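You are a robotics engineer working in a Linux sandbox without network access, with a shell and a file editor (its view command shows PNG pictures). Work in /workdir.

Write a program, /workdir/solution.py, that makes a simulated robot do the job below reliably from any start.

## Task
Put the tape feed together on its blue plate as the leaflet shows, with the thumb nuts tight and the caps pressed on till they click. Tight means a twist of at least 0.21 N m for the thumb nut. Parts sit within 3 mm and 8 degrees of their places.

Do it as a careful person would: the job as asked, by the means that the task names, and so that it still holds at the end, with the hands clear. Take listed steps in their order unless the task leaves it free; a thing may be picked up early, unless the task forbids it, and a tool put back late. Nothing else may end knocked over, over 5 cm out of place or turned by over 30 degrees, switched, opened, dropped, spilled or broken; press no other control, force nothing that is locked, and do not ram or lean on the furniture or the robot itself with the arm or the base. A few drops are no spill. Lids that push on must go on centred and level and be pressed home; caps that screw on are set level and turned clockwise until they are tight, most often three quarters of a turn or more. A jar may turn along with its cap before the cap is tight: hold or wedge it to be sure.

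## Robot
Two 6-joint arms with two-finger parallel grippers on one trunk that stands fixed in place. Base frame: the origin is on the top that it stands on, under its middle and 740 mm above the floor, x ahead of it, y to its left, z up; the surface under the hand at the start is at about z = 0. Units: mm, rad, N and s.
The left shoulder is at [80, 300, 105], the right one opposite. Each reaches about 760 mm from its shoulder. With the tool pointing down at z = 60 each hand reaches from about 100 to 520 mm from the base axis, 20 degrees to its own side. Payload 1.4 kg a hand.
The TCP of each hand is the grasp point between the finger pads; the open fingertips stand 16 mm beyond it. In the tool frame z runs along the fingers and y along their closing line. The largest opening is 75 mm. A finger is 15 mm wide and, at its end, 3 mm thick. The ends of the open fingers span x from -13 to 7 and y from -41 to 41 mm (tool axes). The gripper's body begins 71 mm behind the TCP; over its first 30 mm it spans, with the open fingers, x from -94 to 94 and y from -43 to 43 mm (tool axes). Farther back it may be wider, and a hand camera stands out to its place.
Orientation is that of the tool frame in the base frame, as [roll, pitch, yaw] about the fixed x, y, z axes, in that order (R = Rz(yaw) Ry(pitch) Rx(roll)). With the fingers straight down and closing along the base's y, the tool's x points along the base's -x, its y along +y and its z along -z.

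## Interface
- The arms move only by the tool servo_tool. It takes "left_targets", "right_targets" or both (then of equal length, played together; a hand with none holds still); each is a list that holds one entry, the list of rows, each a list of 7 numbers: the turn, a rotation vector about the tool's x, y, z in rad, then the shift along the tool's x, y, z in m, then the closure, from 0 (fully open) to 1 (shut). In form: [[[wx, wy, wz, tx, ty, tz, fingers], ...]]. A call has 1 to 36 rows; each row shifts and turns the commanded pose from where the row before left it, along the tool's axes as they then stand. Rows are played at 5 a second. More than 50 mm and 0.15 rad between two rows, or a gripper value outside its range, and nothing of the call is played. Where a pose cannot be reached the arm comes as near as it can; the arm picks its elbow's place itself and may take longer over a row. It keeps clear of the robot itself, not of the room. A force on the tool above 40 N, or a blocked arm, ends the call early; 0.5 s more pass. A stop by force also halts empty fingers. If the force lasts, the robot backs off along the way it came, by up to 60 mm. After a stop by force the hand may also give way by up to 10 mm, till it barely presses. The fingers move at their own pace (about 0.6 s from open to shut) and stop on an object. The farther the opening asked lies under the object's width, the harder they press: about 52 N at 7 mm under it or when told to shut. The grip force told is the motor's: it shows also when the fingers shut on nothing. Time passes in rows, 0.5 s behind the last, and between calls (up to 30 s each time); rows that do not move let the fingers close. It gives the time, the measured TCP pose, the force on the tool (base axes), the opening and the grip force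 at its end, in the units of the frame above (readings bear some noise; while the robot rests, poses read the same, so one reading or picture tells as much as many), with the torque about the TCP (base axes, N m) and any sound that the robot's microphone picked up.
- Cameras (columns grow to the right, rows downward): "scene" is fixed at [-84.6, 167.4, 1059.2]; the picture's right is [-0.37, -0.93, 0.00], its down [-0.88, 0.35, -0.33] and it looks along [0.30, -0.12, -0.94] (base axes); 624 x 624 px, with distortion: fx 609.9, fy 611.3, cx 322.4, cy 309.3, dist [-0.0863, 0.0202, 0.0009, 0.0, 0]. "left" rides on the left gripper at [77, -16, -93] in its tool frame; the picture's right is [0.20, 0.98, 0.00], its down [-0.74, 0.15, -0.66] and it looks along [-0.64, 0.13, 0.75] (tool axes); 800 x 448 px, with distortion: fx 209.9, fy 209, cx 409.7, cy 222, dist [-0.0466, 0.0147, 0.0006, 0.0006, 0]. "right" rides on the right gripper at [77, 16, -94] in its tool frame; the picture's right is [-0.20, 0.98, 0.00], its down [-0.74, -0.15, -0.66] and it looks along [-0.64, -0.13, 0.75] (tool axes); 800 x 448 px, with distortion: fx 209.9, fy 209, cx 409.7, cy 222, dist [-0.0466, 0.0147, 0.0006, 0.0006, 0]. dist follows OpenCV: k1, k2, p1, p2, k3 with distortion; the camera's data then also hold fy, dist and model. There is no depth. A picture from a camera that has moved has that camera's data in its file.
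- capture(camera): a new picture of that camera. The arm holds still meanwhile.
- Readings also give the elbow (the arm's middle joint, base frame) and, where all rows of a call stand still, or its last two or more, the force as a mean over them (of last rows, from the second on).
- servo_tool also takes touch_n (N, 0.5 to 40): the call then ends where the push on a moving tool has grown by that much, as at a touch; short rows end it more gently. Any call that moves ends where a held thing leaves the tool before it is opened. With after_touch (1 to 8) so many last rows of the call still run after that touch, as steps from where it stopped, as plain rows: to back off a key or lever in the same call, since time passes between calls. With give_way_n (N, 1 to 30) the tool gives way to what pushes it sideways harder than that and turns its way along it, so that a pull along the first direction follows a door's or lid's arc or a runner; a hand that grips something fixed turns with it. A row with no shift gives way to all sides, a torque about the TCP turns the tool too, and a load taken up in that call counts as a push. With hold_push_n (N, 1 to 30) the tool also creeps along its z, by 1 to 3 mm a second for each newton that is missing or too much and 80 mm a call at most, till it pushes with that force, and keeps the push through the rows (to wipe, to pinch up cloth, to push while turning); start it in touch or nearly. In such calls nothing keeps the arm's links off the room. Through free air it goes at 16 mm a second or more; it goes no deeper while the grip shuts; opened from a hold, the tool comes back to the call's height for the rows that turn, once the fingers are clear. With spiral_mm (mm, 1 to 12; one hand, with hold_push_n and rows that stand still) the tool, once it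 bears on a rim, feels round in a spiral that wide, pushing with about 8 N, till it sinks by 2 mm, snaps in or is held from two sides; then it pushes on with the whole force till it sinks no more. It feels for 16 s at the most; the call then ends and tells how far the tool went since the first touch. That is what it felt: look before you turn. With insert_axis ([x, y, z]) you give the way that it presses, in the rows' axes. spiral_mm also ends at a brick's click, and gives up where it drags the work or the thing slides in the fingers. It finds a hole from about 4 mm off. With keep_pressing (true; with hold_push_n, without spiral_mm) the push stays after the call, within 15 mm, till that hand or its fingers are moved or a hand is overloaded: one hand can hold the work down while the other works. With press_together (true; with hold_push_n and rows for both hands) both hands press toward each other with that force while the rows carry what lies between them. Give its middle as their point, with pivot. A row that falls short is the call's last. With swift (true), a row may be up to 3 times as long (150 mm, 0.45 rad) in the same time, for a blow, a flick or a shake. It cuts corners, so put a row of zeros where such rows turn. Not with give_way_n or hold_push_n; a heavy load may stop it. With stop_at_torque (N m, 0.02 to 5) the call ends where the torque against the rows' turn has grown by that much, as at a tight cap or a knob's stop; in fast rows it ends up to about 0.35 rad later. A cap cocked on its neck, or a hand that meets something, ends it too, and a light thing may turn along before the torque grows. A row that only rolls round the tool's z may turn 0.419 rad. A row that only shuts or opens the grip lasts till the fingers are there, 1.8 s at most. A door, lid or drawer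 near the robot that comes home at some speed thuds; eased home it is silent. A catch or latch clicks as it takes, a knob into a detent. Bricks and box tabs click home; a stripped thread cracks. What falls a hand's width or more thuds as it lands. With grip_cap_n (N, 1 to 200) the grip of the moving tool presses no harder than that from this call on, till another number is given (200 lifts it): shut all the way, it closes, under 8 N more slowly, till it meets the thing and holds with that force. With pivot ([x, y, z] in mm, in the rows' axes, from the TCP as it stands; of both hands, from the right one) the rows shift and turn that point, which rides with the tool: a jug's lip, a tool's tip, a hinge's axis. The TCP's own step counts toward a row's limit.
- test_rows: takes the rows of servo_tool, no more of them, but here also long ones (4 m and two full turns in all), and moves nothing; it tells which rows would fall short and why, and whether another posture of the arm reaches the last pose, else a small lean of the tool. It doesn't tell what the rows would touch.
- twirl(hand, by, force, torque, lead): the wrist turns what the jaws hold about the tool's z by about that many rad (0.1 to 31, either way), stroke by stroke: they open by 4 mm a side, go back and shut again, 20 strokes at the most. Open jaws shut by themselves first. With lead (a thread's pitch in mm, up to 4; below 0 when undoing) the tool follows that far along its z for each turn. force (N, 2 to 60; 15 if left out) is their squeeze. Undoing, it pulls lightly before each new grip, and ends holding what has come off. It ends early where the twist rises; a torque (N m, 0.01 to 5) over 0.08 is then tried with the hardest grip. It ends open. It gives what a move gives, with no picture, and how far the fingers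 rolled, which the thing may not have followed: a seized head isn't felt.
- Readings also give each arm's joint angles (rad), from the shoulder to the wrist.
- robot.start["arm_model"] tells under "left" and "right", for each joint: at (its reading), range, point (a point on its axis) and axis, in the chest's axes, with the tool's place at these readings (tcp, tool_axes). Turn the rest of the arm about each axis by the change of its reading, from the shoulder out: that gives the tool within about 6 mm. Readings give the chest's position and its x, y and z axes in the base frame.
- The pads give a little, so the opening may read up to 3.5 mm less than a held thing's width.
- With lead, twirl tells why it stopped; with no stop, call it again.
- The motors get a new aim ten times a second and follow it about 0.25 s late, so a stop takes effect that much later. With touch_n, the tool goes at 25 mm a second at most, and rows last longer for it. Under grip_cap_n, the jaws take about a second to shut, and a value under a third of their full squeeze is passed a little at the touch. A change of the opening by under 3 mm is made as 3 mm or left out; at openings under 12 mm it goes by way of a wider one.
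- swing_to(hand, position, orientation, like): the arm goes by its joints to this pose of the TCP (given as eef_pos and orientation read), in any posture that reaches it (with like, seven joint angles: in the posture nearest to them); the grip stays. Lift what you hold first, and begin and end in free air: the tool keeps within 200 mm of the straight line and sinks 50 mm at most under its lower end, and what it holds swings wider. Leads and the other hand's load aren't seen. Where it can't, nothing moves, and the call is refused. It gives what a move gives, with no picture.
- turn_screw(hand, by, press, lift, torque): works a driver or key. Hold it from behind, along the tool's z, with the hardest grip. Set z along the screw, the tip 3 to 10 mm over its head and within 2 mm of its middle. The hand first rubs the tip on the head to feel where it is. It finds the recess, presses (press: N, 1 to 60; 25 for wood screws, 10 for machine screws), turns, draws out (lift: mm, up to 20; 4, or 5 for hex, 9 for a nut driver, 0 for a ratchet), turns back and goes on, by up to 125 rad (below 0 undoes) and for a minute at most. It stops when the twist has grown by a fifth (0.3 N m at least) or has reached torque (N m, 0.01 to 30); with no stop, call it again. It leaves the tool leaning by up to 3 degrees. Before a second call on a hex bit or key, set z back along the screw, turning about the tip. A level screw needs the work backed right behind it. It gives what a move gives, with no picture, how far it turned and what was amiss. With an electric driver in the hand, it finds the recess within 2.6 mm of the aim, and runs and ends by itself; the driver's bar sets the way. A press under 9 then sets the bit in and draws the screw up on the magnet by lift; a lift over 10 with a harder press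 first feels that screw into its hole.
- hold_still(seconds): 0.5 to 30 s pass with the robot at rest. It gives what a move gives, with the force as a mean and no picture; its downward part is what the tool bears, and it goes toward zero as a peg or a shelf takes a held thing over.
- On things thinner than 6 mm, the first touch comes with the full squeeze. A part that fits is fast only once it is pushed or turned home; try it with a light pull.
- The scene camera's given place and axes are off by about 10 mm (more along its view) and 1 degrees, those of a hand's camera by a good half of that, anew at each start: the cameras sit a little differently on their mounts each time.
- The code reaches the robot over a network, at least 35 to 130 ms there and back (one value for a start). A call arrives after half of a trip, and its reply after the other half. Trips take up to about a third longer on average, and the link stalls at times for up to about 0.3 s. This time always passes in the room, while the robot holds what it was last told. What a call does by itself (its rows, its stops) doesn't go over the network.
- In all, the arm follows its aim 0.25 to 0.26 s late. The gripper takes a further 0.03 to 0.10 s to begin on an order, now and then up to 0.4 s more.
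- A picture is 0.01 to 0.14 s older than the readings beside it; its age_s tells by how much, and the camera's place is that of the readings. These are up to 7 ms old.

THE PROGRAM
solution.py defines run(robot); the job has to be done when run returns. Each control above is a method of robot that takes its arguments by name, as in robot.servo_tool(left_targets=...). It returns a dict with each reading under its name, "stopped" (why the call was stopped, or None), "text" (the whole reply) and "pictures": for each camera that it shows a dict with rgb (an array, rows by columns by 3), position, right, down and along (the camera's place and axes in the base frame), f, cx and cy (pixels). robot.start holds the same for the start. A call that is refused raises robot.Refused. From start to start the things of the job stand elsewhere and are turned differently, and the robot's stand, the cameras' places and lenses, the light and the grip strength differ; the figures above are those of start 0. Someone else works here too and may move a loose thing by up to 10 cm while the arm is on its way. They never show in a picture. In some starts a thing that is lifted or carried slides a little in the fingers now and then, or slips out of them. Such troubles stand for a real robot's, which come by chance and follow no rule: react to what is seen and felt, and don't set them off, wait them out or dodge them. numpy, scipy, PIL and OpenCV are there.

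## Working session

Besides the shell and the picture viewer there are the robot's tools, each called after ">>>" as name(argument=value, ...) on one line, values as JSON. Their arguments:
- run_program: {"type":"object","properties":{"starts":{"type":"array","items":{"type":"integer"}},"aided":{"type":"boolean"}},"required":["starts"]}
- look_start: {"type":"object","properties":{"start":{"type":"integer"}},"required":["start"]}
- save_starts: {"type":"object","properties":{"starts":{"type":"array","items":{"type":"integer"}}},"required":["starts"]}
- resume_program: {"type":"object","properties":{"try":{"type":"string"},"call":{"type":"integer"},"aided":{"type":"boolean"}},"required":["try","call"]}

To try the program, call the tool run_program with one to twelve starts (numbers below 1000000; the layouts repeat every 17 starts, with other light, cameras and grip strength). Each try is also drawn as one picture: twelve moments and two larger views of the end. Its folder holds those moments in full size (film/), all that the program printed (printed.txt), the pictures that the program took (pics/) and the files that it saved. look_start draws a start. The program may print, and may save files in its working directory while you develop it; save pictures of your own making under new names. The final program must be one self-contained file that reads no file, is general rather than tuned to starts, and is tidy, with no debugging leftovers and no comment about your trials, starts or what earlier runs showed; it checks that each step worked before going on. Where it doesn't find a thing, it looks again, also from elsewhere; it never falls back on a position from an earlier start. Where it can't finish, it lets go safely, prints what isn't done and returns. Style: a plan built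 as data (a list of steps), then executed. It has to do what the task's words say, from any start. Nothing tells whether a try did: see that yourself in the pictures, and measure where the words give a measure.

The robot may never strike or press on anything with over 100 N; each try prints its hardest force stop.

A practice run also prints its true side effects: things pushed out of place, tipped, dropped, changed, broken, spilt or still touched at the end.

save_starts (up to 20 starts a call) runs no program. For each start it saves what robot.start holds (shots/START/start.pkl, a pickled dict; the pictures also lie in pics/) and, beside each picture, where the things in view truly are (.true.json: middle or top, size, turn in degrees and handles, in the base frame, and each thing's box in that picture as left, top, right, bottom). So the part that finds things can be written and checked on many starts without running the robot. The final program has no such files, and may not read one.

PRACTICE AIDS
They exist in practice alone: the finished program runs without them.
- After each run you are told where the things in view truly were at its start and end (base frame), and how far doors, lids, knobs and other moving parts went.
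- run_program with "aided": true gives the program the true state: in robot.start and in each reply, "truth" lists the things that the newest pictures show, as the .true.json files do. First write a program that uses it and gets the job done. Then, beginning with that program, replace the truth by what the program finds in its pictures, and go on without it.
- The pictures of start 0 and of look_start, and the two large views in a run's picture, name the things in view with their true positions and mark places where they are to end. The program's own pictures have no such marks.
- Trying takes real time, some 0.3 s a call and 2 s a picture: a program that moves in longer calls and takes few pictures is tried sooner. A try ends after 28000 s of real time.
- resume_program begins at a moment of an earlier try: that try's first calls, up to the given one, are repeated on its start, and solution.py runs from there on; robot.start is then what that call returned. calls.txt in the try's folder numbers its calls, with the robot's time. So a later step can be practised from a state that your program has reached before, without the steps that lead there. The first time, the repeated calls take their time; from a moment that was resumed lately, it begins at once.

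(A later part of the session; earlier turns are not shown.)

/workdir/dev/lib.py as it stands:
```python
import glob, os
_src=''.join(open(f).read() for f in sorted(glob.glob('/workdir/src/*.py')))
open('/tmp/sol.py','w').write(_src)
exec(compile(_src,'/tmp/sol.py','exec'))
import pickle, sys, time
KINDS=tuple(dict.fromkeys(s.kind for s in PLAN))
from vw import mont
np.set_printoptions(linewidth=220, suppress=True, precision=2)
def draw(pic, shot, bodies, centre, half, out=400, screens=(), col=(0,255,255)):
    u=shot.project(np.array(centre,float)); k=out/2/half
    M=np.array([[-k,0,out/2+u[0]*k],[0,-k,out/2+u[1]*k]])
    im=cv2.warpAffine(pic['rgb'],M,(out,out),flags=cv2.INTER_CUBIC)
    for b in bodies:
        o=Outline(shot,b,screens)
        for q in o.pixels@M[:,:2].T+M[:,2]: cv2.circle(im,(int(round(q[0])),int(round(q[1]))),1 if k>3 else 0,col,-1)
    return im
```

```bash
cd /workdir && cat src/b_kit.py src/f_bench.py src/i_run.py
```

```text
# ---------------------------------------------------------------- the kit and the gripper

# Colours as (log red/green, log blue/green, log brightness) against the green top, each with its spread.
HUES = {
    'top': ((0.0, -0.01, -0.15), (0.05, 0.06, 0.6)),
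    'blue': ((0.03, 0.30, 0.0), (0.04, 0.06, 0.6)),
    'steel': ((0.12, 0.20, 0.5), (0.03, 0.04, 0.35)),
    'black': ((0.12, 0.19, -0.85), (0.08, 0.09, 0.3)),
    'white': ((0.15, 0.11, 0.6), (0.03, 0.035, 0.35)),
    'cream': ((0.2, -0.02, 0.55), (0.04, 0.06, 0.4)),
    'brass': ((0.3, -0.75, 0.3), (0.13, 0.28, 0.6)),
    'orange': ((0.78, -0.5, 0.4), (0.12, 0.16, 0.5)),
    'green': ((-0.52, -0.18, -0.3), (0.16, 0.08, 0.5)),
    'red': ((1.0, 0.05, 0.2), (0.25, 0.12, 0.5)),
}

DECK = 12.0
SPINDLE, NEAR_GUIDE, FAR_GUIDE = (15.2, 80.75), (-48.25, 18.2), (45.35, -12.0)
NEAR_AXLE, FAR_AXLE, PINS = (-27.1, -66.3), (27.3, -66.3), ((-19.2, -116.7), (19.2, -116.7))
PLATE = Shape([block(-74.9, 74.9, -130, 130, 0, DECK), block(-11.6, 11.6, 130, 152.4, 0, 4.2),
               block(-11.6, 11.6, -152.4, -130, 0, 4.2), Drum(3.8, DECK, 74.9, *SPINDLE)]
              + [Drum(r, DECK, z, *at) for at in (NEAR_GUIDE, FAR_GUIDE) for r, z in ((8.8, 19.9), (3.8, 53.5))]
              + [Drum(r, DECK, z, *at) for at in (NEAR_AXLE, FAR_AXLE) for r, z in ((6.4, 44.2), (3.8, 70.4))]
              + [Drum(2.8, DECK, 27, *at) for at in PINS], 'blue')
# The leaflet's face, and the room that it takes up together with its stand.
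SHEET = Shape([Prism((0, 0.5, -211.5, 211.5, 5.5), (151, 151.5, -211.5, 211.5, 268))], 'cream white')
LEAFLET = Shape([Prism((-3, 200, -211.5, 211.5, 0), (151, 200, -211.5, 211.5, 268))])


@dataclass(frozen=True)
class Grip:
    """A way to take a part: its width there, the fingertips' height, the hand's turn and how far short of the middle.

    With a skew or a slant the fingers come down that far off square, and turn the part as they shut.
    spare is how much wider than the part they are opened.
    """
    width: float
    tips: float
    yaw: float = 0.0
    back: float = 0.0
    skew: float = 0.0
    slant: float = 0.0
    spare: float = 24.0

    @property
    def twist(self):
        """How the part moves as the fingers shut."""
        point = self.tips * UP - self.back * heading(self.yaw)
        return Pose(point, turn(self.skew * UP) @ turn(self.slant * heading(self.yaw))) @ Pose(-point)


@dataclass(eq=False)
class Kind(Shape):
    """A kind of part, with the origin in the middle of its foot. One that lies on its side knows its upright kind.

    Its ends are solids that show only when it lies on its side.
    """
    name: str = ''
    grips: list = field(default_factory=list)
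    soft: bool = False
    upright: 'Kind' = None
    ends: tuple = ()

    @cached_property
    def period(self):
        """The turn after which a part that is not round looks the same again."""
        return np.pi if abs(self.points[:, 0].mean()) < 0.2 else 2 * np.pi

    @property
    def makeshifts(self):
        """Grips that do for getting a part out of a tight or far place."""
        tight, reach = replace(self.grips[0], spare=12), self.bounds[1][0] - 9
        if self.round or self.upright:
            return [tight] + [replace(tight, tips=tight.tips + 1.5 + tight.width / 12, slant=way * 0.22) for way in (-1, 1)]
        return [tight] + [replace(self.grips[0], back=min(reach, 25), skew=way * 0.33, slant=way * 0.22 * (tight.tips > 6))
                          for way in (0, -1, 1)]

    @cached_property
    def on_its_side(self):
        """This kind as it lies when it has tipped over about its last grip's closing line, with its top toward x."""
        grip = self.grips[-1]
        R = turn([0, np.pi / 2, 0]) @ turn(-grip.yaw * UP)
        pose = Pose((-min(self.height / 2, 12), 0, -(self.points @ R[2]).min()), R)
        return Kind([Tipped(solid, pose) for solid in (*self.solids, *self.ends)], self.hues, [], self.name + ' on its side',
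                    [Grip(grip.width, pose.p[2] - 7, yaw) for yaw in (0, np.pi)], self.soft, self)


WASHER = Kind([Drum(20.05, 0, 8)], 'red', [(0, 0, 8, 4.5)], 'brake washer', [Grip(40, 1.5)], soft=True)
PLATTER = Kind([Drum(38.9, 1.8, 2.4), Drum(11.75, 2.4, 23)], 'steel white', [(0, 0, 23, 4.5)], 'platter', [Grip(24, 7)])
REEL = Kind([Drum(29, 0, 19)], 'cream white', [(0, 0, 19, 15.6)], 'reel', [Grip(57.5, 4)])
KEEPER = Kind([Drum(35, 0, 3), Drum(11.8, 3, 16)], 'black', [(0, 0, 16, 4.5)], 'keeper', [Grip(23.5, 5.5)])
BUSH = Kind([Drum(11.9, 0, 10)], 'brass', [(0, 0, 10, 7.1)], 'bush', [Grip(24, 2)])
DRIVE_ROLLER, PINCH_ROLLER = (Kind([Drum(25.6, 0, 22)], hue, [(0, 0, 22, 13.7), (0, 0, 22, 7.1)], name, [Grip(51, 5)])
                              for hue, name in (('green', 'drive roller'), ('orange', 'pinch roller')))
BRIDGE = Kind([block(-43.8, 43.8, -13, 13, 9.4, 10)], 'steel white', [(x, 0, 10, 4.6) for x in (-27.1, 27.1)],
              'bridge', [Grip(26, 2)])
GUIDE_ROLLER = Kind([Drum(16, 0, 2), Drum(12, 2, 22), Drum(16, 22, 24)], 'white cream steel', [(0, 0, 24, 4.5)],
                    'guide roller', [Grip(32, 1)])
TAPE_GUIDE = Kind([block(-28.2, 28.2, -9, 9, 0, 20), block(-11, -2.3, -9, 9, 20, 40), block(2.3, 11, -9, 9, 20, 40)],
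                  'brass', [(x, 0, 20, 3.6) for x in (-19.2, 19.2)], 'tape guide', [Grip(18, 8), Grip(56.4, 5, np.pi / 2)])
NUT = Kind([Drum(7, 0, 4.8), Drum(13.5, 4.8, 15)], 'brass', [(0, 0, 15, 4.15)], 'thumb nut', [Grip(27.5, 5)])
CAP = Kind([Drum(8.95, 0, 12.9)], 'red', [], 'cap', [Grip(17.7, 2)], ends=(Drum(4.2, 0, 0), Dome(5, 12.9, 15.4)))

# A finger in the tool frame, from its tip up: z, x of its far edge, y of its inner and outer face.
FINGER_LEVELS = ((16, -4.2, 0.1, 2.56), (0, -18.5, 0.16, 5.45), (-11.7, -29.1, 0.94, 7.54),
                 (-32, -47.3, 2.17, 15.97), (-54, -75, 3.3, 25.1), (-71, -94, 3.3, 25.1))
FINGER_FRONT, FINGER_TIP, WIDEST = 7.0, 16.0, 75.0


def fingers(opening):
    """Both fingers in the tool frame."""
    def section(level, sign):
        z, far, inner, outer = level
        return far, FINGER_FRONT, sign * (opening / 2 + inner), sign * (opening / 2 + outer), z
    return Shape([Prism(section(a, sign), section(b, sign))
                  for sign in (-1, 1) for a, b in zip(FINGER_LEVELS, FINGER_LEVELS[1:])])


@cache
def gripper_points(opening, outward):
    """Points on the fingers, body, camera and wrist of the left (outward 1) or right gripper, in the tool frame."""
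    levels, points = np.array(FINGER_LEVELS[::-1]), []
    for z in (16, 12, 7, 1, -6, -13, -21, -30, -39, -48, -58):
        far, inner, outer = (np.interp(z, levels[:, 0], levels[:, i]) for i in (1, 2, 3))
        points += [(x, sign * (opening / 2 + y), z) for x in np.linspace(far, FINGER_FRONT, int((19 - far) / 7))
                   for y in (inner, outer) for sign in (-1, 1)]
    half = max(44, opening / 2 + 26)
    points += itertools.product(range(-96, 17, 14), np.linspace(-half, half, 9), [-70])
    points += itertools.product((-96, -40, 16), (-half, 0, half), [-85])
    points += itertools.product((66, 81, 96), np.array([0, 16, 32]) * -outward, (-82, -100, -116))
    points += [(x, -12 * outward, -95) for x in (25, 38, 52)]
    return np.vstack([points] + [circle(-42, 0, z, 34, 20)[0] for z in (-105, -135, -170, -210)])


# ---------------------------------------------------------------- what is where

# Views of the plate from which an arm is calibrated: swing toward the arm's own side, distance short of the plate's
# middle, height, roll toward that side, and lean.
PLATE_VIEWS = ((0, 70, 135, 0, 0.25), (0, 50, 125, 0.7, 0.2), (0, 150, 130, 0, 0), (0, 50, 125, -0.7, 0.2),
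               (0, 190, 200, 0, 0.55), (0.7, 130, 135, -1.3, 0.15), (0.45, 50, 130, -1.5, 0.2), (0, 0, 115, -1.3, 0.2),
               (0, -20, 120, 0, 0.4), (0, 0, 115, 1.3, 0.2), (-0.4, 110, 130, 1.1, 0.15))
# Views from which a hand looks for a part: bearing and roll toward its own side, and distance from its base.
SEARCH_VIEWS = ((-1.0, 0, 230), (-0.6, 0, 370), (0, 0, 370), (0.5, 0, 330), (0.2, 0, 220), (-0.5, 0, 220),
                (-0.6, 1.8, 210), (0.7, -1.8, 210))
TRUNK = Body(Shape([Drum(53, 0, 58), Drum(39, 58, 110), Drum(25, 110, 400)]), Pose())
PEDESTAL = Shape([Drum(35, 0, 140), Drum(25, 140, 220)])
LOW_AIR = Body(Shape([block(-300, 900, -900, 900, -20, 40)]), Pose())
SURE = 0.7


class Bench:
    """The two hands and all that is known of the things on the top."""

    def __init__(self, robot, wanted):
        picture = robot.start['pictures']['scene']
        self.robot, self.scene = robot, Shot(picture, camera_pose(picture))
        self.calibration = Calibration(robot.start, find_plate([self.scene])[1])
        self.hands = [Hand(robot, side, self.calibration) for side in SIDES]
        self.fixtures = [TRUNK] + [Body(PEDESTAL, Pose(hand.base)) for hand in self.hands]
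        self.wanted, self.mislaid, self.loose, self.seated = wanted, set(), [], []
        self.out, self.spurned = list(self.hands), []
        self.bare = np.zeros(TOP.shape[:2], np.float32)

    def assembly(self):
        """The plate and the parts that are on it."""
        plate = self.calibration.plate
        return [Body(PLATE, plate)] + [Body(part.shape, plate @ part.pose) for part in self.seated]

    def obstacles(self, but=None):
        return self.fixtures + self.assembly() + [part for part in self.loose if part is not but]

    def tick_off(self, kind, place):
        """Notes that a part sits in its place on the plate, and forgets sightings of a kind that is used up."""
        self.seated.append(Body(kind, place))
        self.wanted.remove(kind)
        self.loose = [part for part in self.loose if (part.shape.upright or part.shape) in self.wanted]

    def park(self, keep=None):
        """Swings the arms out to their sides."""
        for hand in [hand for hand in self.out if hand is not keep]:
            hand.travel(hand.hanging(1.25 * hand.outward, 270, 175, lean=0.3), self.obstacles() + [LOW_AIR])
            self.out.remove(hand)

    def send(self, hand, goal):
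        """Takes a hand to a pose, with the other one out of its way."""
        self.park(keep=hand)
        self.out = [hand]
        hand.travel(goal, self.obstacles() + [LOW_AIR])

    def get_ready(self):
        """Calibrates both arms and the scene camera on the plate, and takes stock of the top."""
        self.spot_plate()
        leaflet = find_leaflet([view for hand in self.hands for view in self.calibrate(hand)])
        if leaflet:
            self.fixtures.append(Body(LEAFLET, self.calibration.plate @ leaflet))
        shots, plate = (self.scene, self.look_from_above()), self.assembly()[0]
        seen = max((rough_fit(shot, plate, (), 12, 0.017) for shot in shots), key=lambda fit: fit.support)
        for shot in shots:
            shot.pose = plate.pose @ seen.pose.inverse @ shot.pose
            self.take_in(shot)

    def look_from_above(self):
        self.park()
        return Shot(self.robot.capture(camera='scene')['pictures']['scene'], self.scene.pose)

    def spot_plate(self):
        """Where the scene camera does not show the whole plate, the hands' cameras help to find it."""
        shots = [self.scene]
        for hand in self.hands:
            if find_plate(shots)[0] < 0.8:
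                self.send(hand, hand.hanging(-0.9 * hand.outward, 220, 140, lean=0.2))
                shots.append(hand.look())
        clearness, self.calibration.first_plate = find_plate(shots)
        if clearness < 0.3:
            raise Mishap('the blue plate is not in sight')

    def orient_plate(self, hand, shot):
        """Its posts tell which way round the plate lies."""
        plates = [Body(PLATE, self.calibration.first_plate @ Pose.upright((0, 0, 0), yaw)) for yaw in (0, np.pi)]
        plate = max(plates, key=lambda plate: rough_fit(shot, plate, hand.screens(), 25, 0.06).support)
        self.calibration.first_plate = plate.pose

    def calibrate(self, hand):
        """Looks at the plate from many sides, and yields each shot of it, with its screens, in the plate's frame."""
        count = 0
        for swing, short, height, roll, lean in PLATE_VIEWS:
            middle = self.calibration.plate.p
            poses = (hand.hanging(hand.chain.bearing(middle) + swing * hand.outward, radius, height, roll * hand.outward, lean)
                     for radius in np.arange(flat_gap(middle, hand.base) - short, 150, -15))
            pose = next((pose for pose in poses if hand.solve(pose, slack=0.08) is not None), None)
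            if pose is None or clearance(pose(hand.points()), self.fixtures) < AMPLE:
                continue
            self.send(hand, pose)
            shot = hand.look()
            if count < 4:
                self.fit_fingers(hand, shot, first=count == 0)
            if count == 0 and hand is self.hands[0]:
                self.orient_plate(hand, shot)
            plate = self.fit_plate(hand, shot, rough=count < 3)
            if plate:
                count, shot.pose = count + 1, plate.inverse @ shot.pose
                yield shot, [Body(screen.shape, plate.inverse @ screen.pose) for screen in hand.screens()]
        if count < 4:
            raise Mishap(f'the {hand.side} hand could not make out the plate')

    def fit_fingers(self, hand, shot, first):
        """Finds how the camera sits on the gripper."""
        shot.pose = self.calibration.mount(hand.side)
        fit = fit_body(shot, Body(fingers(hand.reading('opening')), Pose()), stiffness(5, 0.01), (),
                       (25, 12, 5) if first else (5,),
                       select=lambda p: (p[:, 0] > -47) & (p[:, 2] > -53) & ((p[:, 0] < 6.9) | (np.abs(p[:, 1]) > 39.5)))
        if fit.colour > 0.7:
            self.calibration.add(hand.side, fit, shot.pose)
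        shot.pose = hand.pose @ self.calibration.mount(hand.side)

    def fit_plate(self, hand, shot, rough=False):
        """The plate's pose as this view has it, or None. The view adds to the calibration."""
        plate, *parts = self.assembly()
        screens = hand.screens() + parts + self.loose
        if rough:
            fit = rough_fit(shot, plate, screens, 25, 0.06)
        else:
            fit = best_fit(shot, plate, camera_doubt(shot, plate, 2.5, 0.01), screens)
        if fit.support < 0.6:
            return None
        in_view = shot.pose.inverse @ fit.pose
        self.calibration.add(hand.side, fit, shot.pose, (hand.read, hand.angles))
        shot.pose = hand.pose @ self.calibration.mount(hand.side)
        return shot.pose @ in_view

    def take_in(self, shot, screens=(), grain=3.0, expected=()):
        """Brings the list of loose parts up to date with a picture, and gives those that it shows."""
        screens = [*screens, *self.assembly(), *self.fixtures[3:]]
        kinds = dict.fromkeys(self.wanted + [kind.on_its_side for kind in self.wanted if kind in self.mislaid])
        found = find_parts(shot, kinds, self.assembly()[0], screens, grain, expected)
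        self.loose = [part for part in self.loose if not self.is_gone(shot, part, screens, grain)]
        for part in found:
            earlier = [other for other in self.loose if flat_gap(other.middle, part.middle) < 17]
            if all(other in expected or part.score / part.grain > 0.9 * other.score / other.grain for other in earlier):
                part.score = max([part.score] + [(part.score + 2 * other.score) / 3
                                                 for other in earlier if other.shape is part.shape])
                self.loose = [other for other in self.loose if other not in earlier] + [part]
        self.loose = [part for part in self.loose if part not in expected]
        near = np.linalg.norm(TOP - shot.pose.p, axis=2) < 3 * shot.focal[0]
        self.bare = np.maximum(self.bare, shot.from_above('top', TOP) * near).astype(np.float32)
        return found

    @staticmethod
    def is_gone(shot, part, screens, grain):
        """Whether the picture shows the bare top or plate where the part should be."""
        if shot.grain(part.middle) > grain or any(screen.cuts(shot.pose.p, part.middle[None], 3)[0] for screen in screens):
            return False
        return shot.from_above('top blue', part.points[None]).mean() > 0.95

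    def sightings(self, kind, score=SURE):
        """The loose parts of a kind; those on their side if none stands upright. Far from the plate they count for less."""
        seen = [part for part in self.loose if kind in (part.shape, part.shape.upright)
                and part.score * (1 if flat_gap(part.middle, self.calibration.plate.p) < 500 else 0.6) > score]
        return [part for part in seen if part.shape is kind] or seen

    def survey(self, kind):
        """Looks over the top from above for a part of this kind, which may have tipped over."""
        self.mislaid.add(kind)
        self.take_in(self.look_from_above())

    def search(self, kind):
        """Looks for a kind of part from above, then with each hand's camera, till one is found."""
        self.survey(kind)
        views = [(hand, hand.hanging(bearing * hand.outward, radius, 140, roll * hand.outward, 0.2))
                 for hand in self.hands[::-1] for bearing, roll, radius in SEARCH_VIEWS]
        for hand, pose in views:
            if self.sightings(kind):
                return
            if hand.solve(pose) is not None and clearance(pose(hand.points()), self.obstacles()) > 10:
                with suppress(Mishap):
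                    hand.asked = WIDEST
                    self.send(hand, pose)
                    self.take_in(hand.look(), hand.screens(), 2.2)

    def bareness(self, points):
        """For each point, whether some picture has shown the bare top under it."""
        return sample(self.bare, (points[None, :, :2] - TOP[0, 0, :2]) / CELL)[0]

    def free_spots(self, kind):
        """Places on the bare top with room for a part and the fingers round it."""
        ring = np.vstack([circle(0, 0, 0, r, 6)[0] for r in np.linspace(8, kind.bounds[1][0] + 16, 4)])
        spots = [np.array([x, y, 0.0]) for x in range(140, 500, 25) for y in range(-450, 451, 25)]
        return [spot for spot in spots if self.bareness(spot + ring).mean() > 0.97
                and clearance(spot + ring + 3 * UP, self.obstacles()) > 8]


# ---------------------------------------------------------------- the plan

@dataclass(frozen=True)
class Step:
    """A part goes on a post of the plate.

    seat is the height of its foot when it is home, entry that of the post's tip, and loose how far above its seat
    it comes to rest before it is fastened.
    """
    kind: Kind
    where: str
    at: tuple
    seat: float
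    entry: float
    fasten: callable = leave_loose
    loose: float = 0.0

    @property
    def place(self):
        return Pose((*self.at, self.seat))

    def __str__(self):
        return f'{self.kind.name} on the {self.where}'


PLAN = [
    Step(BUSH, 'far axle', FAR_AXLE, 12, 70.4),
    Step(BUSH, 'near axle', NEAR_AXLE, 12, 70.4),
    Step(WASHER, 'spindle', SPINDLE, 12, 74.9),
    Step(PLATTER, 'spindle', SPINDLE, 20, 74.9),
    Step(PINCH_ROLLER, 'far axle', FAR_AXLE, 22, 70.4),
    Step(DRIVE_ROLLER, 'near axle', NEAR_AXLE, 22, 70.4),
    Step(GUIDE_ROLLER, 'far guide post', FAR_GUIDE, 20, 53.5),
    Step(GUIDE_ROLLER, 'near guide post', NEAR_GUIDE, 20, 53.5),
    Step(REEL, 'platter', SPINDLE, 23, 74.9),
    Step(BRIDGE, 'axles', tuple(np.mean([NEAR_AXLE, FAR_AXLE], axis=0)), 44.4, 70.4),
    Step(KEEPER, 'spindle', SPINDLE, 43, 74.9),
    Step(TAPE_GUIDE, 'pins', tuple(np.mean(PINS, axis=0)), 12, 27),
    Step(CAP, 'far guide post', FAR_GUIDE, 45, 53.5, press_home, 2.5),
    Step(CAP, 'near guide post', NEAR_GUIDE, 45, 53.5, press_home, 2.5),
    Step(NUT, 'spindle', SPINDLE, 58.7, 74.9, screw_down, 8),
    Step(NUT, 'far axle', FAR_AXLE, 54.6, 70.4, screw_down, 8),
    Step(NUT, 'near axle', NEAR_AXLE, 54.6, 70.4, screw_down, 8),
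]


def next_move(bench, step):
    """The next move for a step; a part that is not in sight or in reach is looked for."""
    for score in (SURE, 0.55, 0):
        parts = bench.sightings(step.kind, score)
        move = allowed_move(bench, step, parts) if parts else None
        if move:
            return move
        if score:
            bench.search(step.kind)
    raise Mishap(f'no {step.kind.name} was found within reach')


def fetch(bench, step):
    """Gets the step's part into a hand that can put it on. Gives the move."""
    for _ in range(10):
        move = next_move(bench, step)
        try:
            pick_up(bench, move)
            if move.final:
                return move
            set_down(bench, move.hold, move.target)
        except Mishap as mishap:
            print(f'{step}: {mishap}')
            recover(bench, move.hold, move.source)
            if isinstance(mishap, Slip):
                bench.survey(step.kind)
    raise Mishap(f'the {step.kind.name} could not be picked up')


def carry_out(bench, step):
    """Does a step, and again or from where it got to, till a look shows the part fastened in its place.

    A look from above tells heights only roughly, so it counts for less once the hand has felt the part home again.
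    """
    height = None
    for leeway in (4.5, 6, 7, 7, 7):
        fastened = taken_off = False
        if height is None:
            move = fetch(bench, step)
            hold, pose = move.hold, move.target
        hold.hand.heard = ''
        try:
            if height is None:
                pose = thread_on(bench, step, hold)
            else:
                take_on_post(bench, step, hold, pose, height)
            step.fasten(bench, hold, pose)
            fastened = True
            let_go(hold, step.entry - step.seat + 14)
        except Mishap as mishap:
            print(f'{step}: {mishap}')
            taken_off = hold.hand.load is not None
            recover(bench, hold, pose)
        height = None if taken_off else inspect(bench, step, hold, pose)
        if height is None and not taken_off:
            bench.survey(step.kind)
        if height is not None and abs(height) < leeway and (fastened or step.fasten is leave_loose):
            bench.tick_off(step.kind, step.place)
            return
    raise Mishap(f'the {step.kind.name} is not home')


def withdraw(bench):
    """Leaves the hands empty and clear of the work."""
    for hand in bench.out:
        if hand.load:
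            height = hand.pose(hand.load.points)[:, 2].min()
            lower(hand, (hand.pose @ hand.load.pose).shifted(-UP * height), height)
            hand.load = None
            hand.grip(hand.reading('opening') + 12)
        hand.rise(88 - hand.pose(hand.points())[:, 2].min())
    bench.park()


def run(robot):
    bench, left = None, list(PLAN)
    try:
        bench = Bench(robot, [step.kind for step in PLAN])
        bench.get_ready()
        while left:
            carry_out(bench, left[0])
            left.pop(0)
        print('The tape feed is put together.')
    except (Mishap, robot.Refused) as trouble:
        print(f'Stopped: {trouble}. Not done: ' + '; '.join(map(str, left)) + '.')
    try:
        if bench:
            withdraw(bench)
    except (Mishap, robot.Refused) as trouble:
        print(f'The hands could not be taken clear: {trouble}.')
```

```bash
cd /workdir && python dev/dg.py 036_start114 | sed 's/off \[[^]]*\];* *//g' | tail -2 | fold -w 250; cat dev/trace.py; cat dev/off.py; cat dev/sv.py
```

```text
   14 thumb low 9.70; strokes 11 -0.01 0.2 0.29 0.34 0.34 0.4 0.41 0.46
   16 thumb RELAY cost 6.4 left lean 0.57 grip(27.5,0); [1148] stopped in row 6 (left hand): the held thing left the tool; the commanded; thread_on !! e thumb nut slipped out of the fingers') @123; sup thumb 0.27 @124; height None @124; sup thumb 0.3
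8 @125; height None @125; sup thumb 0.25 @126; height None @126; SEARCH; RELAY cost 11.6 left lean 0.00 grip(27.5,0,slant,tight,LYING); pick_up !! the thumb nut on its side is not where it was seen b @127; SEARCH; cost 6.1 left lean 0.24 grip(27.5,0)
; pick_up !! the thumb nut is not where it was seen before') @144; SEARCH; RELAY cost 11.8 left lean 0.00 grip(27.5,0,slant,tight,LYING); pick_up !! the thumb nut on its side is not where it was seen b @146; SEARCH; NOMOVE; SEARCH; RELAY cost 5.4 lef
t lean 0.57 grip(27.5,0,LYING); pick_up !! the thumb nut on its side is not where it was seen b @153; NOMOVE; SEARCH; NOMOVE; SEARCH; NOMOVE


# ======== development tracing (not part of the final program)
import pickle, time, traceback, functools
np.set_printoptions(linewidth=220, suppress=True, precision=1)
LOG=open('log.txt','w'); SHOTS=[]; TAG=['cal']; NOW=[0.0]; BENCH=[None]
def log(*a): print('%6.0f'%NOW[0],*a,file=LOG,flush=True)
def _pk(p): return (p.p,p.R)
def _look(self):
    r=self.robot.capture(camera=self.side); picture=r['pictures'][self.side]
    s=Shot(picture, self.pose @ self.calibration.mount(self.side))
    SHOTS.append(dict(pic=picture,side=self.side,cam=_pk(s.pose),tool=_pk(self.pose),opening=self.reading('opening'),truth=r.get('truth'),tag=TAG[0],t=self.reply['time_s'],
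        plate=_pk(self.calibration.plate),load=self.load and (self.load.shape.name,self.load.pose.p,self.load.pose.R),
        read=_pk(self.read),angles=self.angles,reply={k:v for k,v in self.reply.items() if k.startswith(self.side)},
        seated=[(b.shape.name,*_pk(b.pose)) for b in BENCH[0].seated], loose=[(b.shape.name,*_pk(b.pose),b.score) for b in BENCH[0].loose]))
    log('    shot',len(SHOTS)-1,TAG[0])
    return s
Hand.look=_look
KINDS=tuple(dict.fromkeys(s.kind for s in PLAN))
KEYS=('stops so far','time_s','left_','right_','chest ')
_call=Hand.call
VERBOSE=[False]
def _traced_call(self,**a):
    try: return _call(self,**a)
    finally:
        NOW[0]=self.reply['time_s']
        extra=[l for l in self.reply['text'].split('\n') if not l.startswith(KEYS) and 'joints allow' not in l]
        if extra or self.reply['stopped']: log('    >>',self.reply['stopped'],extra)
        if VERBOSE[0]:
            q=BENCH[0].calibration.plate.inverse@self.pose
            log('      .',len(a[self.side+'_targets'][0]),'p',q.p,'yaw %.2f'%q.yaw,'lag',self.read.p-self.command.p,'F',self.reading('force'),'T',self.reading('wrist_torque'),'op',self.reading('opening'),self.reading('gripper_force'))
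Hand.call=_traced_call
def _fmt(x):
    if isinstance(x,Pose): return '%s yaw %.2f'%(x.p,x.yaw)
    if isinstance(x,Move): return 'cost %.1f %s lean %.2f grip(%g,%g%s) from %s score %.2f to %s final %s'%(x.cost,x.hold.hand.side,x.hold.lean,x.hold.grip.width,x.hold.grip.back,',slant'*bool(x.hold.grip.slant)+',skew'*bool(x.hold.grip.skew)+',tight'*(x.hold.grip.spare<20)+',LYING'*bool(x.hold.kind.upright),_fmt(x.source),x.part.score,_fmt(x.target),x.final)
    if isinstance(x,Part): return '%s %s sc %.2f gr %.2f'%(x.shape.name,_fmt(x.pose),x.score,x.grain)
    if isinstance(x,float): return '%.2f'%x
    if isinstance(x,(list,tuple)): return '['+', '.join(_fmt(y) for y in x)+']'
    return str(x)
def _trace(name,owner=None,verbose=None,tag=False):
    f=getattr(owner,name) if owner else globals()[name]
    @functools.wraps(f)
    def g(*a,**k):
        old,oldtag=VERBOSE[0],TAG[0]
        if verbose is not None: VERBOSE[0]=verbose
        if tag: TAG[0]=TAG[0].split(':')[0]+':'+name
        try:
            r=f(*a,**k); log('  ',name,'->',_fmt(r)); return r
        except Exception as e:
            log('  ',name,'!!',repr(e)); raise
        finally: VERBOSE[0],TAG[0]=old,oldtag
    setattr(owner,name,g) if owner else globals().__setitem__(name,g)
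    return f,g
for n in ('allowed_move','stroke_range_',): 
    if n in globals(): _trace(n)
_new=dict([_trace('pick_up',tag=True),_trace('set_down',tag=True),_trace('recover',tag=True,verbose=True),_trace('thread_on',tag=True),_trace('lower'),
  _trace('press_home',tag=True,verbose=True),_trace('screw_down',tag=True,verbose=True),_trace('tighten'),_trace('height_on_post',tag=True),_trace('take_on_post',tag=True,verbose=True),_trace('search',Bench,tag=True),_trace('survey',Bench)])
for s in PLAN:
    if s.fasten in _new: object.__setattr__(s,'fasten',_new[s.fasten])
_take_hold=take_hold
def take_hold(hold,pose):
    try: _take_hold(hold,pose)
    finally: log('   take_hold off',(pose@hold.tool).inverse(hold.hand.pose.p),'op',hold.hand.reading('opening'),hold.hand.reading('gripper_force'))
_best_fit=best_fit; QUIET=[0]
def best_fit(shot,body,*a,**k):
    f=_best_fit(shot,body,*a,**k)
    if not QUIET[0]: log('      fit',getattr(body.shape,'name','plate'),'sup %.2f col %.2f sh %.2f'%(f.support,f.colour,f.share),'moved',body.pose.twist_to(f.pose)*[1,1,1,57.3,57.3,57.3])
    return f
_take_in=Bench.take_in
def _traced_take_in(self,*a,**k):
    QUIET[0]+=1
    try: r=_take_in(self,*a,**k)
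    finally: QUIET[0]-=1
    log('   take_in',' | '.join('%s %.0f,%.0f %.2f'%(p.shape.name,*p.pose.p[:2],p.score) for p in r)); return r
Bench.take_in=_traced_take_in
_get_ready=Bench.get_ready
def _traced_get_ready(self):
    BENCH[0]=self; _get_ready(self)
    log('plate',_fmt(self.calibration.plate),'cal',self.calibration.values*np.r_[[57.3]*10,1,1,1,[57.3]*3,[57.3]*10,1,1,1,[57.3]*3,1,57.3,57.3,1,1,57.3])
    if len(self.fixtures)>3: log('leaflet',_fmt(self.calibration.plate.inverse@self.fixtures[3].pose))
    pickle.dump(dict(leaflet=_pk(self.fixtures[-1].pose),values=self.calibration.values,first=_pk(self.calibration.first_plate),scene_pose=_pk(self.scene.pose),bare=self.bare),open('cal.pkl','wb'))
Bench.get_ready=_traced_get_ready
_carry_out=carry_out
def carry_out(bench,step):
    TAG[0]='%d'%PLAN.index(step); log('STEP',TAG[0],step); _carry_out(bench,step)
_run=run
def run(robot):
    try: _run(robot)
    except Exception:
        log(traceback.format_exc()); raise
    finally:
        log('END'); pickle.dump(SHOTS,open('shots.pkl','wb'))
_thread_on2=thread_on
def thread_on(bench,step,hold):
    pose=_thread_on2(bench,step,hold); hand=hold.hand
    if BIAS:
        TAG[0]+=':bias'; shot=hand.look(); TAG[0]=TAG[0][:-5]; QUIET[0]+=1
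        tool=hand.pose; axes = np.kron(np.eye(2), tool.R); prior = axes @ stiffness([4, 1, 0.05 if step.kind.soft else 3], [0.015, 0.04, 0.03]) @ axes.T
        part=Body(step.kind,tool@hand.load.pose); plate,*parts=bench.assembly()
        f=best_fit(shot,part,prior,hand.screens()[:1],6); g=best_fit(shot,plate,camera_doubt(shot,plate,2.5,0.01),hand.screens()+parts+bench.loose)
        QUIET[0]-=1
        Y=turn(UP*tool.yaw); d=lambda p: ((p.p-g.pose(step.place.p))@Y)
        log('   bias',step.kind.name.replace(' ','_'),hand.side,'%.2f %.2f %.2f'%tuple(d(part.pose)),'refit %.2f %.2f %.2f'%tuple(d(f.pose)),'sup %.2f %.2f'%(f.support,g.support))
    return pose
BIAS=False
import sys; sys.path.insert(0,'dev')
from lib import *
KB={k.name:k for j in KINDS for k in (j,j.on_its_side)}
_C={}
def load(run):
    if run not in _C: _C[run]=pickle.load(open(f'runs/{run}/shots.pkl','rb'))
    return _C[run]
class E:
    def __init__(s,run,i):
        e=s.e=load(run)[i]; s.pic=e['pic']; s.shot=Shot(e['pic'],Pose(*e['cam'])); s.tool=Pose(*e['tool']); s.plate=Pose(*e['plate'])
        s.fingers=Body(fingers(e['opening']),s.tool)
        s.load=e['load'] and Body(KB[e['load'][0]],s.tool@Pose(*e['load'][1:]))
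        s.seated=[Body(KB[n],s.plate@Pose(p,R)) for n,p,R in e['seated']]
        s.loose=[Part(KB[n],Pose(p,R),sc,1.0) for n,p,R,sc in e['loose']]
        s.assembly=[Body(PLATE,s.plate)]+s.seated
    def nearest(s): return min(s.loose,key=lambda p:flat_gap(p.pose.p,s.tool.p))
PAL=np.array([(60,140,60),(40,60,200),(170,170,190),(20,20,20),(255,255,255),(250,230,160),(220,170,0),(255,110,0),(0,255,90),(255,0,0),(255,0,255)],np.uint8)
def huepic(e): return dict(rgb=PAL[e.shot.hues])
def bench_of(run,i=None,leaf=True):
    k=run.split('start')[1]
    class R: start=pickle.load(open(f'shots/{k}/start.pkl','rb'))
    b=Bench(R,[s.kind for s in PLAN]); c=pickle.load(open(f'runs/{run}/cal.pkl','rb'))
    b.calibration.values=c['values']; b.calibration.first_plate=Pose(*c['first']); b.scene.pose=Pose(*c['scene_pose'])
    b.bare=c['bare'] if 'bare' in c else b.scene.from_above('top',TOP).astype(np.float32)
    L=load(run); cal=[E(run,j) for j,e in enumerate(L) if e['tag']=='cal']
    if leaf:
        views=[]
        for e in cal:
            tool=b.calibration.tool(e.e['side'],Pose(*e.e['read']),e.e['angles']); back=b.calibration.plate.inverse
            e.shot.pose=back@tool@b.calibration.mount(e.e['side']); views.append((e.shot,[Body(e.fingers.shape,back@tool)]))
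        b.leaflet=find_leaflet(views); b.fixtures.append(Body(LEAFLET,b.calibration.plate@b.leaflet))
    if i is not None:
        e=E(run,i); b.loose=e.loose; b.seated=[Body(KB[n],Pose(p,R)) for n,p,R in e.e['seated']]
    return b
import sys; sys.path.insert(0,'dev')
from lib import *
KB={k.name:k for j in KINDS for k in (j,j.on_its_side)}
def show(run,pats,half=90,out=400,cols=4,path='v/a.png',idx=None,over=True):
    L=pickle.load(open(f'runs/{run}/shots.pkl','rb')); ims=[]
    for i,e in enumerate(L):
        if (idx is None and any(p in e['tag'] for p in pats)) or (idx is not None and i in idx):
            S=Shot(e['pic'],Pose(*e['cam'])); T=Pose(*e['tool']); B=[]
            if e['load'] and over: B.append(Body(KB[e['load'][0]],T@Pose(*e['load'][1:])))
            im=draw(e['pic'],S,B,T([0,0,25]),half,out)
            cv2.putText(im,'%d %s %.0f'%(i,e['tag'],e['t']),(4,16),0,0.5,(255,255,0)); ims.append(im)
    mont(ims,cols,path)
if __name__=='__main__':
    a=sys.argv[2:]
    half=int(a.pop(0)[1:]) if a[0][0]=='h' and a[0][1:].isdigit() else 80
    over=not (a[0]=='n' and a.pop(0))
    show(sys.argv[1],a,half,idx=[int(x) for x in a] if a[0].isdigit() else None,over=over)
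```

```bash
cd /workdir && cat src/c_vision.py
```

```text
# ---------------------------------------------------------------- pictures

CELL = 4


def level_grid(xs, ys):
    """Points on the top between these bounds, in rows along x."""
    x, y = np.meshgrid(np.arange(*xs, CELL), np.arange(*ys, CELL))
    return np.stack([x, y, 0.0 * x], -1)


TOP = level_grid((-40, 760), (-700, 700))


def camera_pose(picture):
    """The camera's pose as the picture tells it."""
    u, _, v = np.linalg.svd(np.array([picture['right'], picture['down'], picture['along']], float).T)
    return Pose(picture['position'], u @ v)


def stiffness(shift, spin):
    """Information matrix of a pose that is known to within these spreads (one, or one per axis)."""
    return np.diag(1 / np.r_[np.broadcast_to(shift, 3), np.broadcast_to(spin, 3)] ** 2)


def carry(lever):
    """Takes a twist about one point to the same motion as a twist about a point that lies a lever away."""
    matrix = np.eye(6)
    matrix[:3, 3:] = np.cross(np.eye(3), lever).T
    return matrix


def sample(image, pixels):
    pixels = pixels.astype(np.float32)
    return cv2.remap(image, pixels[..., 0], pixels[..., 1], cv2.INTER_LINEAR, borderMode=cv2.BORDER_REPLICATE)


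class Shot:
    """A picture, where it was taken from, and which colour each pixel shows."""

    def __init__(self, picture, pose):
        self.pose = pose
        self.focal = np.array([picture['f'], picture.get('fy', picture['f'])], float)
        self.centre = np.array([picture['cx'], picture['cy']], float)
        self.distortion = np.r_[np.array(picture.get('dist', []), float), np.zeros(5)][:5]
        rgb = np.asarray(picture['rgb'], np.float32)
        self.size = np.array(rgb.shape[1::-1])
        self.tone = (rgb / 255) ** 1.6
        self.hues = self._classify(np.log(cv2.GaussianBlur(rgb, (0, 0), 0.7) + 3))

    def _classify(self, logs):
        pixels = self.project(level_grid((60, 560), (-480, 360))[::2, ::2])
        top = sample(logs, pixels)[self.shows(pixels)]
        if len(top) < 50:
            top = logs[::8, ::8].reshape(-1, 3)
        green = top[:, 1] - (top[:, 0] + top[:, 2]) / 2
        logs = logs - np.median(top[green > np.percentile(green, 85) - 0.07], axis=0)
        red, green, blue = cv2.split(logs)
        traits = red - green, blue - green, np.maximum(np.maximum(red, green), blue)
        best, hues = np.full(red.shape, 16, np.float32), np.full(red.shape, -1, np.int8)
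        for index, (means, spreads) in enumerate(HUES.values()):
            gap = sum(((trait - mean) / spread) ** 2 for trait, mean, spread in zip(traits, means, spreads))
            hues[gap < best] = index
            best = np.minimum(best, gap)
        return hues

    def mask(self, hues):
        return np.isin(self.hues, [list(HUES).index(hue) for hue in hues.split()]).astype(np.float32)

    def from_above(self, hues, points):
        """How much of these colours the picture shows at each of a grid of points."""
        pixels = self.project(points)
        return sample(self.mask(hues), pixels) * self.shows(pixels)

    def clear_of(self, bodies):
        """Which pixels show none of these bodies."""
        pixels = np.mgrid[1:self.size[0]:3, 1:self.size[1]:3].T
        ground, clear = self.on_level(pixels, 0), np.ones(pixels.shape[:2], np.uint8)
        for body in bodies:
            clear[body.cuts(self.pose.p, ground, 3).reshape(clear.shape)] = 0
        return cv2.resize(clear, self.size, interpolation=cv2.INTER_NEAREST)

    def blobs(self, hues, clear):
        """The convex outlines of the patches of these colours, and of the pieces that they fall into at their necks."""
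        mask, found = self.mask(hues).astype(np.uint8), []
        for neck in (2, 4, 8, 14):
            disc = cv2.getStructuringElement(cv2.MORPH_ELLIPSE if neck > 2 else cv2.MORPH_RECT, (neck, neck))
            rims = cv2.findContours(cv2.morphologyEx(mask, cv2.MORPH_OPEN, disc), cv2.RETR_EXTERNAL, cv2.CHAIN_APPROX_SIMPLE)[0]
            mask = cv2.drawContours(mask, rims, -1, 1, cv2.FILLED) * clear
            hulls = (cv2.convexHull(rim).astype(np.float32) - 0.5 for rim in rims)
            found += [hull for hull in hulls if cv2.contourArea(hull) > 20 and all(overlap(hull, other) < 0.6 for other in found)]
        return found

    def hull(self, body):
        return cv2.convexHull(self.project(body.points).astype(np.float32))

    def project(self, points):
        local = (points - self.pose.p) @ self.pose.R
        x, y = (np.clip(local[..., i] / np.maximum(local[..., 2], 1e-3), -4, 4) for i in (0, 1))
        k1, k2, p1, p2, k3 = self.distortion
        r2 = x * x + y * y
        gain = 1 + r2 * (k1 + r2 * (k2 + r2 * k3))
        bent = np.stack([x * gain + 2 * p1 * x * y + p2 * (r2 + 2 * x * x),
                         y * gain + p1 * (r2 + 2 * y * y) + 2 * p2 * x * y], -1)
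        return np.where(local[..., 2:] > 1, bent * self.focal + self.centre, -1e4)

    def on_level(self, pixels, z):
        """Where the lines of sight of these pixels meet the level z; not a number where they never do."""
        matrix = np.array([[self.focal[0], 0, self.centre[0]], [0, self.focal[1], self.centre[1]], [0, 0, 1]])
        flat = cv2.undistortPointsIter(np.asarray(pixels, float).reshape(-1, 1, 2), matrix, self.distortion,
                                       None, None, (cv2.TERM_CRITERIA_COUNT, 30, 0))[:, 0]
        rays = np.c_[flat, np.ones(len(flat))] @ self.pose.R.T
        return self.pose.p + rays * ((z - self.pose.p[2]) / np.where(rays[:, 2] < -0.05, rays[:, 2], np.nan))[:, None]

    def grain(self, point):
        """How many mm a pixel spans at that point."""
        return float(np.linalg.norm(point - self.pose.p) / self.focal[0])

    def shows(self, pixels, margin=3):
        return ((pixels > margin) & (pixels < self.size - 1 - margin)).all(-1)


class Outline:
    """Points on those edges of a body that a shot should show, each with the direction across its edge.

    On the silhouette that direction points outward.
    """

    def __init__(self, shot, body, screens):
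        shape, eye = body.shape, body.pose.inverse(shot.pose.p)
        pixel = np.linalg.norm(eye) / shot.focal[0]
        points, tangents = shape.edges(eye, 1.6 * pixel)
        world = body.pose(points)
        pixels = shot.project(world)
        keep = shot.shows(pixels, 4) & ~shape.cuts(eye, points, -0.25)
        self.expected = int(keep.sum())
        for screen in screens:
            keep &= ~screen.cuts(shot.pose.p, world + 4 * unit(shot.pose.p - world), pixel)
        self.points, self.pixels, world = points[keep], pixels[keep], world[keep]
        across = unit(np.cross(tangents[keep], self.points - eye)) * pixel
        hits = [shape.cuts(eye, eye + 3 * (self.points + by * across - eye), 0) for by in (0.2, -0.2, 2.5, -2.5)]
        self.rim = hits[0] != hits[1]
        across[hits[0] & self.rim] *= -1
        along = shot.project(world + 0.1 * tangents[keep] @ body.pose.R.T) - self.pixels
        self.weights = np.minimum(np.linalg.norm(along, axis=1) * 10 * pixel, 1) * (self.rim | (hits[2] & hits[3]))
        self.normals = unit(along[:, ::-1] * (-1, 1))
        outward = shot.project(body.pose(self.points + across)) - self.pixels
        self.normals[(outward * self.normals).sum(1) < 0] *= -1

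    def profiles(self, image, steps):
        lines = self.pixels[:, None] + self.normals[:, None] * steps[:, None]
        sideways = (self.normals[:, ::-1] * (-0.8, 0.8))[:, None]
        return (sample(image, lines - sideways) + sample(image, lines) + sample(image, lines + sideways)) / 3

    def colour_steps(self, mask, reach):
        """How far out from each silhouette point the body's colour ends, and how clearly."""
        steps = np.arange(-reach - 3.0, reach + 3.5)
        sums = np.cumsum(np.pad(self.profiles(mask, steps), ((0, 0), (1, 0))), axis=1)
        drops = (sums[:, 3:-4] - sums[:, :-7] - sums[:, 7:] + sums[:, 4:-3]) / 3
        best = (drops - 0.3 * np.abs(steps[3:-3]) / reach).argmax(1)
        return steps[3:-3][best], self.rim * (drops[np.arange(len(best)), best] > 0.5)

    def sharp_steps(self, tone, reach):
        """How far across from each point the picture has an edge, to a fraction of a pixel, and how clearly."""
        steps = np.arange(-reach - 1.75, reach + 2, 0.5)
        lines = self.profiles(tone, steps)
        slopes = np.linalg.norm(lines[:, 3:] - lines[:, :-3], axis=2)
        middles, rows = steps[:-3] + 0.75, np.arange(len(lines))
        peaks = (slopes[:, 2:-2] >= slopes[:, 1:-3]) & (slopes[:, 2:-2] >= slopes[:, 3:-1])
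        score = peaks * slopes[:, 2:-2] * np.exp(-(middles[2:-2] / reach) ** 2 * 1.5)
        best = score.argmax(1) + 2
        before, peak, after = (slopes[rows, best + i] for i in (-2, 0, 2))
        offsets = middles[best] + np.clip(0.5 * (after - before) / np.maximum(2 * peak - before - after, 1e-6), -0.6, 0.6)
        contrast = peak / (np.linalg.norm(lines[rows, best + 1] + lines[rows, best + 2], axis=1) / 2 + 0.06)
        return offsets, peaks.any(1) * np.clip((contrast - 0.06) / 0.12, 0, 1)


@dataclass
class Fit:
    """A pose that was fitted to a picture, and how well the picture bears it out."""
    pose: Pose
    information: np.ndarray
    support: float = 0.0
    colour: float = 0.0
    share: float = 0.0
    detail: float = 0.0


def fit_body(shot, body, prior, screens=(), coarse=(5,), fine=(2.5, 1.5, 1.5), start=None, select=None):
    """Moves a body till its edges lie on those in the picture: by its colour first, then finely.

    coarse and fine tell how many pixels to search in each round. The prior holds the body to where it was given,
    and select may rule out points of its shape.
    """
    pose, mask = start or body.pose, shot.mask(body.shape.hues)
    if body.shape.round:
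        spin = np.r_[0, 0, 0, body.pose.R[:, 2]]
        prior = prior + 1e8 * np.outer(spin, spin)
    for stage, reach in enumerate((*coarse, *fine)):
        outline = Outline(shot, Body(body.shape, pose), screens)
        if len(outline.points) < 8:
            return Fit(body.pose, np.zeros((6, 6)))
        wanted = outline.weights * (select(outline.points) if select else 1)
        sides = outline.profiles(mask, np.array([-3.0, -2, 2, 3]))
        coloured = sides[:, :2].max(1) > sides[:, 2:].min(1) + 0.3
        if stage < len(coarse):
            offsets, trust = outline.colour_steps(mask, reach)
        else:
            offsets, trust = outline.sharp_steps(shot.tone, reach)
            trust = trust * np.where(outline.rim & ~coloured, 0.15, 1)
        targets, swell = outline.pixels + outline.normals * offsets[:, None], 0.0
        for _ in range(4):
            world = pose(outline.points)
            pixels = shot.project(world)
            misses = ((targets - pixels) * outline.normals).sum(1) - swell * outline.rim
            rates = ((shot.project(world[:, None] + 0.01 * np.eye(3)) - pixels[:, None]) * outline.normals[:, None]).sum(2) * 100
            rates = np.c_[rates, np.cross(world - pose.p, rates), outline.rim]
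            weights = wanted * trust / ((reach / 4) ** 2 + misses ** 2) / 3
            seen = rates.T @ (rates * weights[:, None])
            firmness = 1 / 0.12 ** 2 + 2 * seen[6, 6]
            seen[6, 6] += firmness
            pull = rates.T @ (weights * misses) + np.r_[prior @ pose.twist_to(body.pose), -swell * firmness]
            step = np.linalg.solve(seen + np.pad(prior, (0, 1)), pull)
            pose, swell = pose.nudged(step[:6]), swell + step[6]
    borne = (np.abs(misses) < max(0.75, 0.75 / shot.grain(pose.p))) & (trust > 0.02)
    return Fit(pose, seen[:6, :6] - np.outer(seen[:6, 6], seen[6, :6]) / seen[6, 6],
               support=float(wanted @ borne / max(wanted.sum(), 1e-6)),
               colour=float(wanted @ (outline.rim & coloured) / max(wanted @ outline.rim, 1e-6)),
               share=len(outline.points) / max(outline.expected, 1),
               detail=float(wanted @ (borne & ~outline.rim) / max(wanted.sum(), 1e-6)))


def best_fit(shot, body, prior, screens=(), reach=8, start=None):
    """The better of two fits: one that goes by the body's colour first, and one by edges alone."""
    coarse = [by for by in (reach, reach / 2, reach / 5) if by > 4]
    fits = (fit_body(shot, body, prior, screens, coarse, start=start),
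            fit_body(shot, body, prior, screens, (), (5, 3, 2, 1.5, 1.5), start))
    return max(fits, key=lambda fit: fit.support + 0.4 * fit.colour)


def camera_doubt(shot, body, shift, spin):
    """The prior for a body whose pose is known, in a picture whose camera is known only to within these spreads."""
    lever = carry(shot.pose.p - body.pose.p)
    return lever.T @ stiffness(shift, spin) @ lever


def find_plate(shots):
    """How clearly (up to 1) these views show a blue patch of the plate's size, and its pose up to half a turn."""
    blue = sum(shot.from_above('blue', TOP + DECK * UP) - shot.from_above('top white cream', TOP + DECK * UP) for shot in shots)
    around, found = level_grid((-184, 185), (-184, 185)), []
    for yaw in np.arange(-np.pi / 2, np.pi / 2, 0.04):
        beyond = (np.abs(around @ turn(UP * yaw))[..., :2] - (75, 130)).max(-1)
        deck, border = beyond < 0, (beyond > 8) & (beyond < 28)
        match = cv2.filter2D(blue.clip(-1, 1), -1, deck / deck.sum() - border / border.sum(), borderType=cv2.BORDER_CONSTANT) / 2
        found.append((match.max(), Pose.upright(TOP.reshape(-1, 3)[match.argmax()], yaw)))
    return max(found, key=lambda entry: entry[0])


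def rough_fit(shot, plate, screens, shift, spin):
    """Fits the plate to a picture whose camera may be far off, by about these spreads."""
    prior, patch = camera_doubt(shot, plate, shift, spin), find_plate([shot])[1]
    fits = [best_fit(shot, plate, prior, screens, 40, start) for start in (plate.pose, Pose(patch.p, plate.pose.R))]
    fits = [best_fit(shot, plate, prior, screens, 12, start) for start in (*(fit.pose for fit in fits), Pose(patch.p, plate.pose.R))]
    return max(fits, key=lambda fit: fit.support)


def find_leaflet(views):
    """The leaflet's pose, or None, from shots and their screens that are given in the plate's frame."""
    behind = level_grid((80, 330), (-420, 420))
    bare, paper = (sum(shot.from_above(hues, behind) for shot, _ in views) for hues in ('top', SHEET.hues))
    margin = cv2.morphologyEx((paper > 2 * bare + 2).astype(np.uint8), cv2.MORPH_OPEN, np.ones((30, 2), np.uint8))
    if not margin.any():
        return None
    x, y, _ = behind[margin > 0].T
    y = y[x < x.min() + 30]
    pose, prior = Pose((x.min() - 12, (y.min() + y.max()) / 2, 0)), stiffness([6, 10, 0.05], [3e-4, 3e-4, 0.03])
    for shot, screens in views:
        fit = fit_body(shot, Body(SHEET, pose), prior, screens, (16, 8, 4), select=lambda points: points[:, 2] < 150)
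        if fit.support > 0.6:
            pose, prior = fit.pose, prior + fit.information / 100
    return pose


def overlap(one, other):
    """How much of the area of two convex outlines they share."""
    areas = cv2.contourArea(one), cv2.contourArea(other)
    shared = min(cv2.intersectConvexConvex(one, other)[0], *areas)
    return shared / max(sum(areas) - shared, 1e-6)


def centroid(hull):
    moments = cv2.moments(hull)
    return np.array([moments['m10'], moments['m01']]) / moments['m00']


@dataclass(eq=False)
class Part(Body):
    """A loose part, how well a picture bore it out, how many mm a pixel spanned, and how much of it is inner detail."""
    score: float = 0.0
    grain: float = np.inf
    detail: float = 0.0


def match_part(shot, guess, screens, reach=5):
    """The part fitted to the picture near where it is guessed to stand."""
    fit = best_fit(shot, guess, stiffness([15, 15, 1.5], [0.004, 0.004, 0.2]), screens, reach)
    outline = Outline(shot, Body(guess.shape, fit.pose), screens) if fit.share > 0.4 else None
    if outline is None or not outline.rim.any():
        return Part(guess.shape, guess.pose)
    alone = outline.profiles(shot.mask('top blue'), np.array([3.0]))[outline.rim].mean()
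    score = fit.support * fit.colour * min(1, alone / 0.6) * min(1, fit.share / 0.85)
    return Part(guess.shape, fit.pose, score, shot.grain(fit.pose.p), fit.detail)


def guess_parts(shot, kind, blobs, plate, screens, grain):
    """Where patches of its colour and size hint at a part of this kind that stands on the top or on the plate."""
    for blob in blobs:
        level = DECK * (plate.gap(shot.on_level(centroid(blob), DECK + kind.height / 2) * (1, 1, 0), 0) <= 0)
        middle = shot.on_level(centroid(blob), level + kind.height / 2)
        if not shot.grain(middle) < grain or any(screen.cuts(shot.pose.p, middle, 0)[0] for screen in screens):
            continue
        guesses = [Body(kind, Pose.upright((*middle[0, :2], level), yaw))
                   for yaw in ([0] if kind.round else np.arange(0, kind.period, np.pi / 12))]
        for guess in guesses:
            guess.pose.p += (middle - shot.on_level(centroid(shot.hull(guess)), middle[0, 2]))[0]
        likeness = np.array([overlap(blob, shot.hull(guess)) for guess in guesses])
        likeness *= likeness >= np.maximum(np.roll(likeness, 1), np.roll(likeness, -1))
        yield from (guesses[i] for i in np.argsort(-likeness)[:4 if kind.upright else 1] if likeness[i] > 0.4)


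def find_parts(shot, kinds, plate, screens, grain, expected):
    """The loose parts that a picture shows, as far off as a pixel spans less than the grain."""
    matches = [match_part(shot, part, screens, 20) for part in expected]
    clear = shot.clear_of(screen for screen in screens if screen.shape is not PLATE)
    matches += [match_part(shot, guess, screens) for kind in kinds
                for guess in guess_parts(shot, kind, shot.blobs(kind.hues, clear), plate, screens, grain)]
    found = []
    for part in sorted(matches, key=lambda part: -part.score * (1 + part.detail / 2)):
        if part.score > 0.4 and all(flat_gap(part.middle, other.middle) > 17 for other in found):
            found.append(part)
    return found
```

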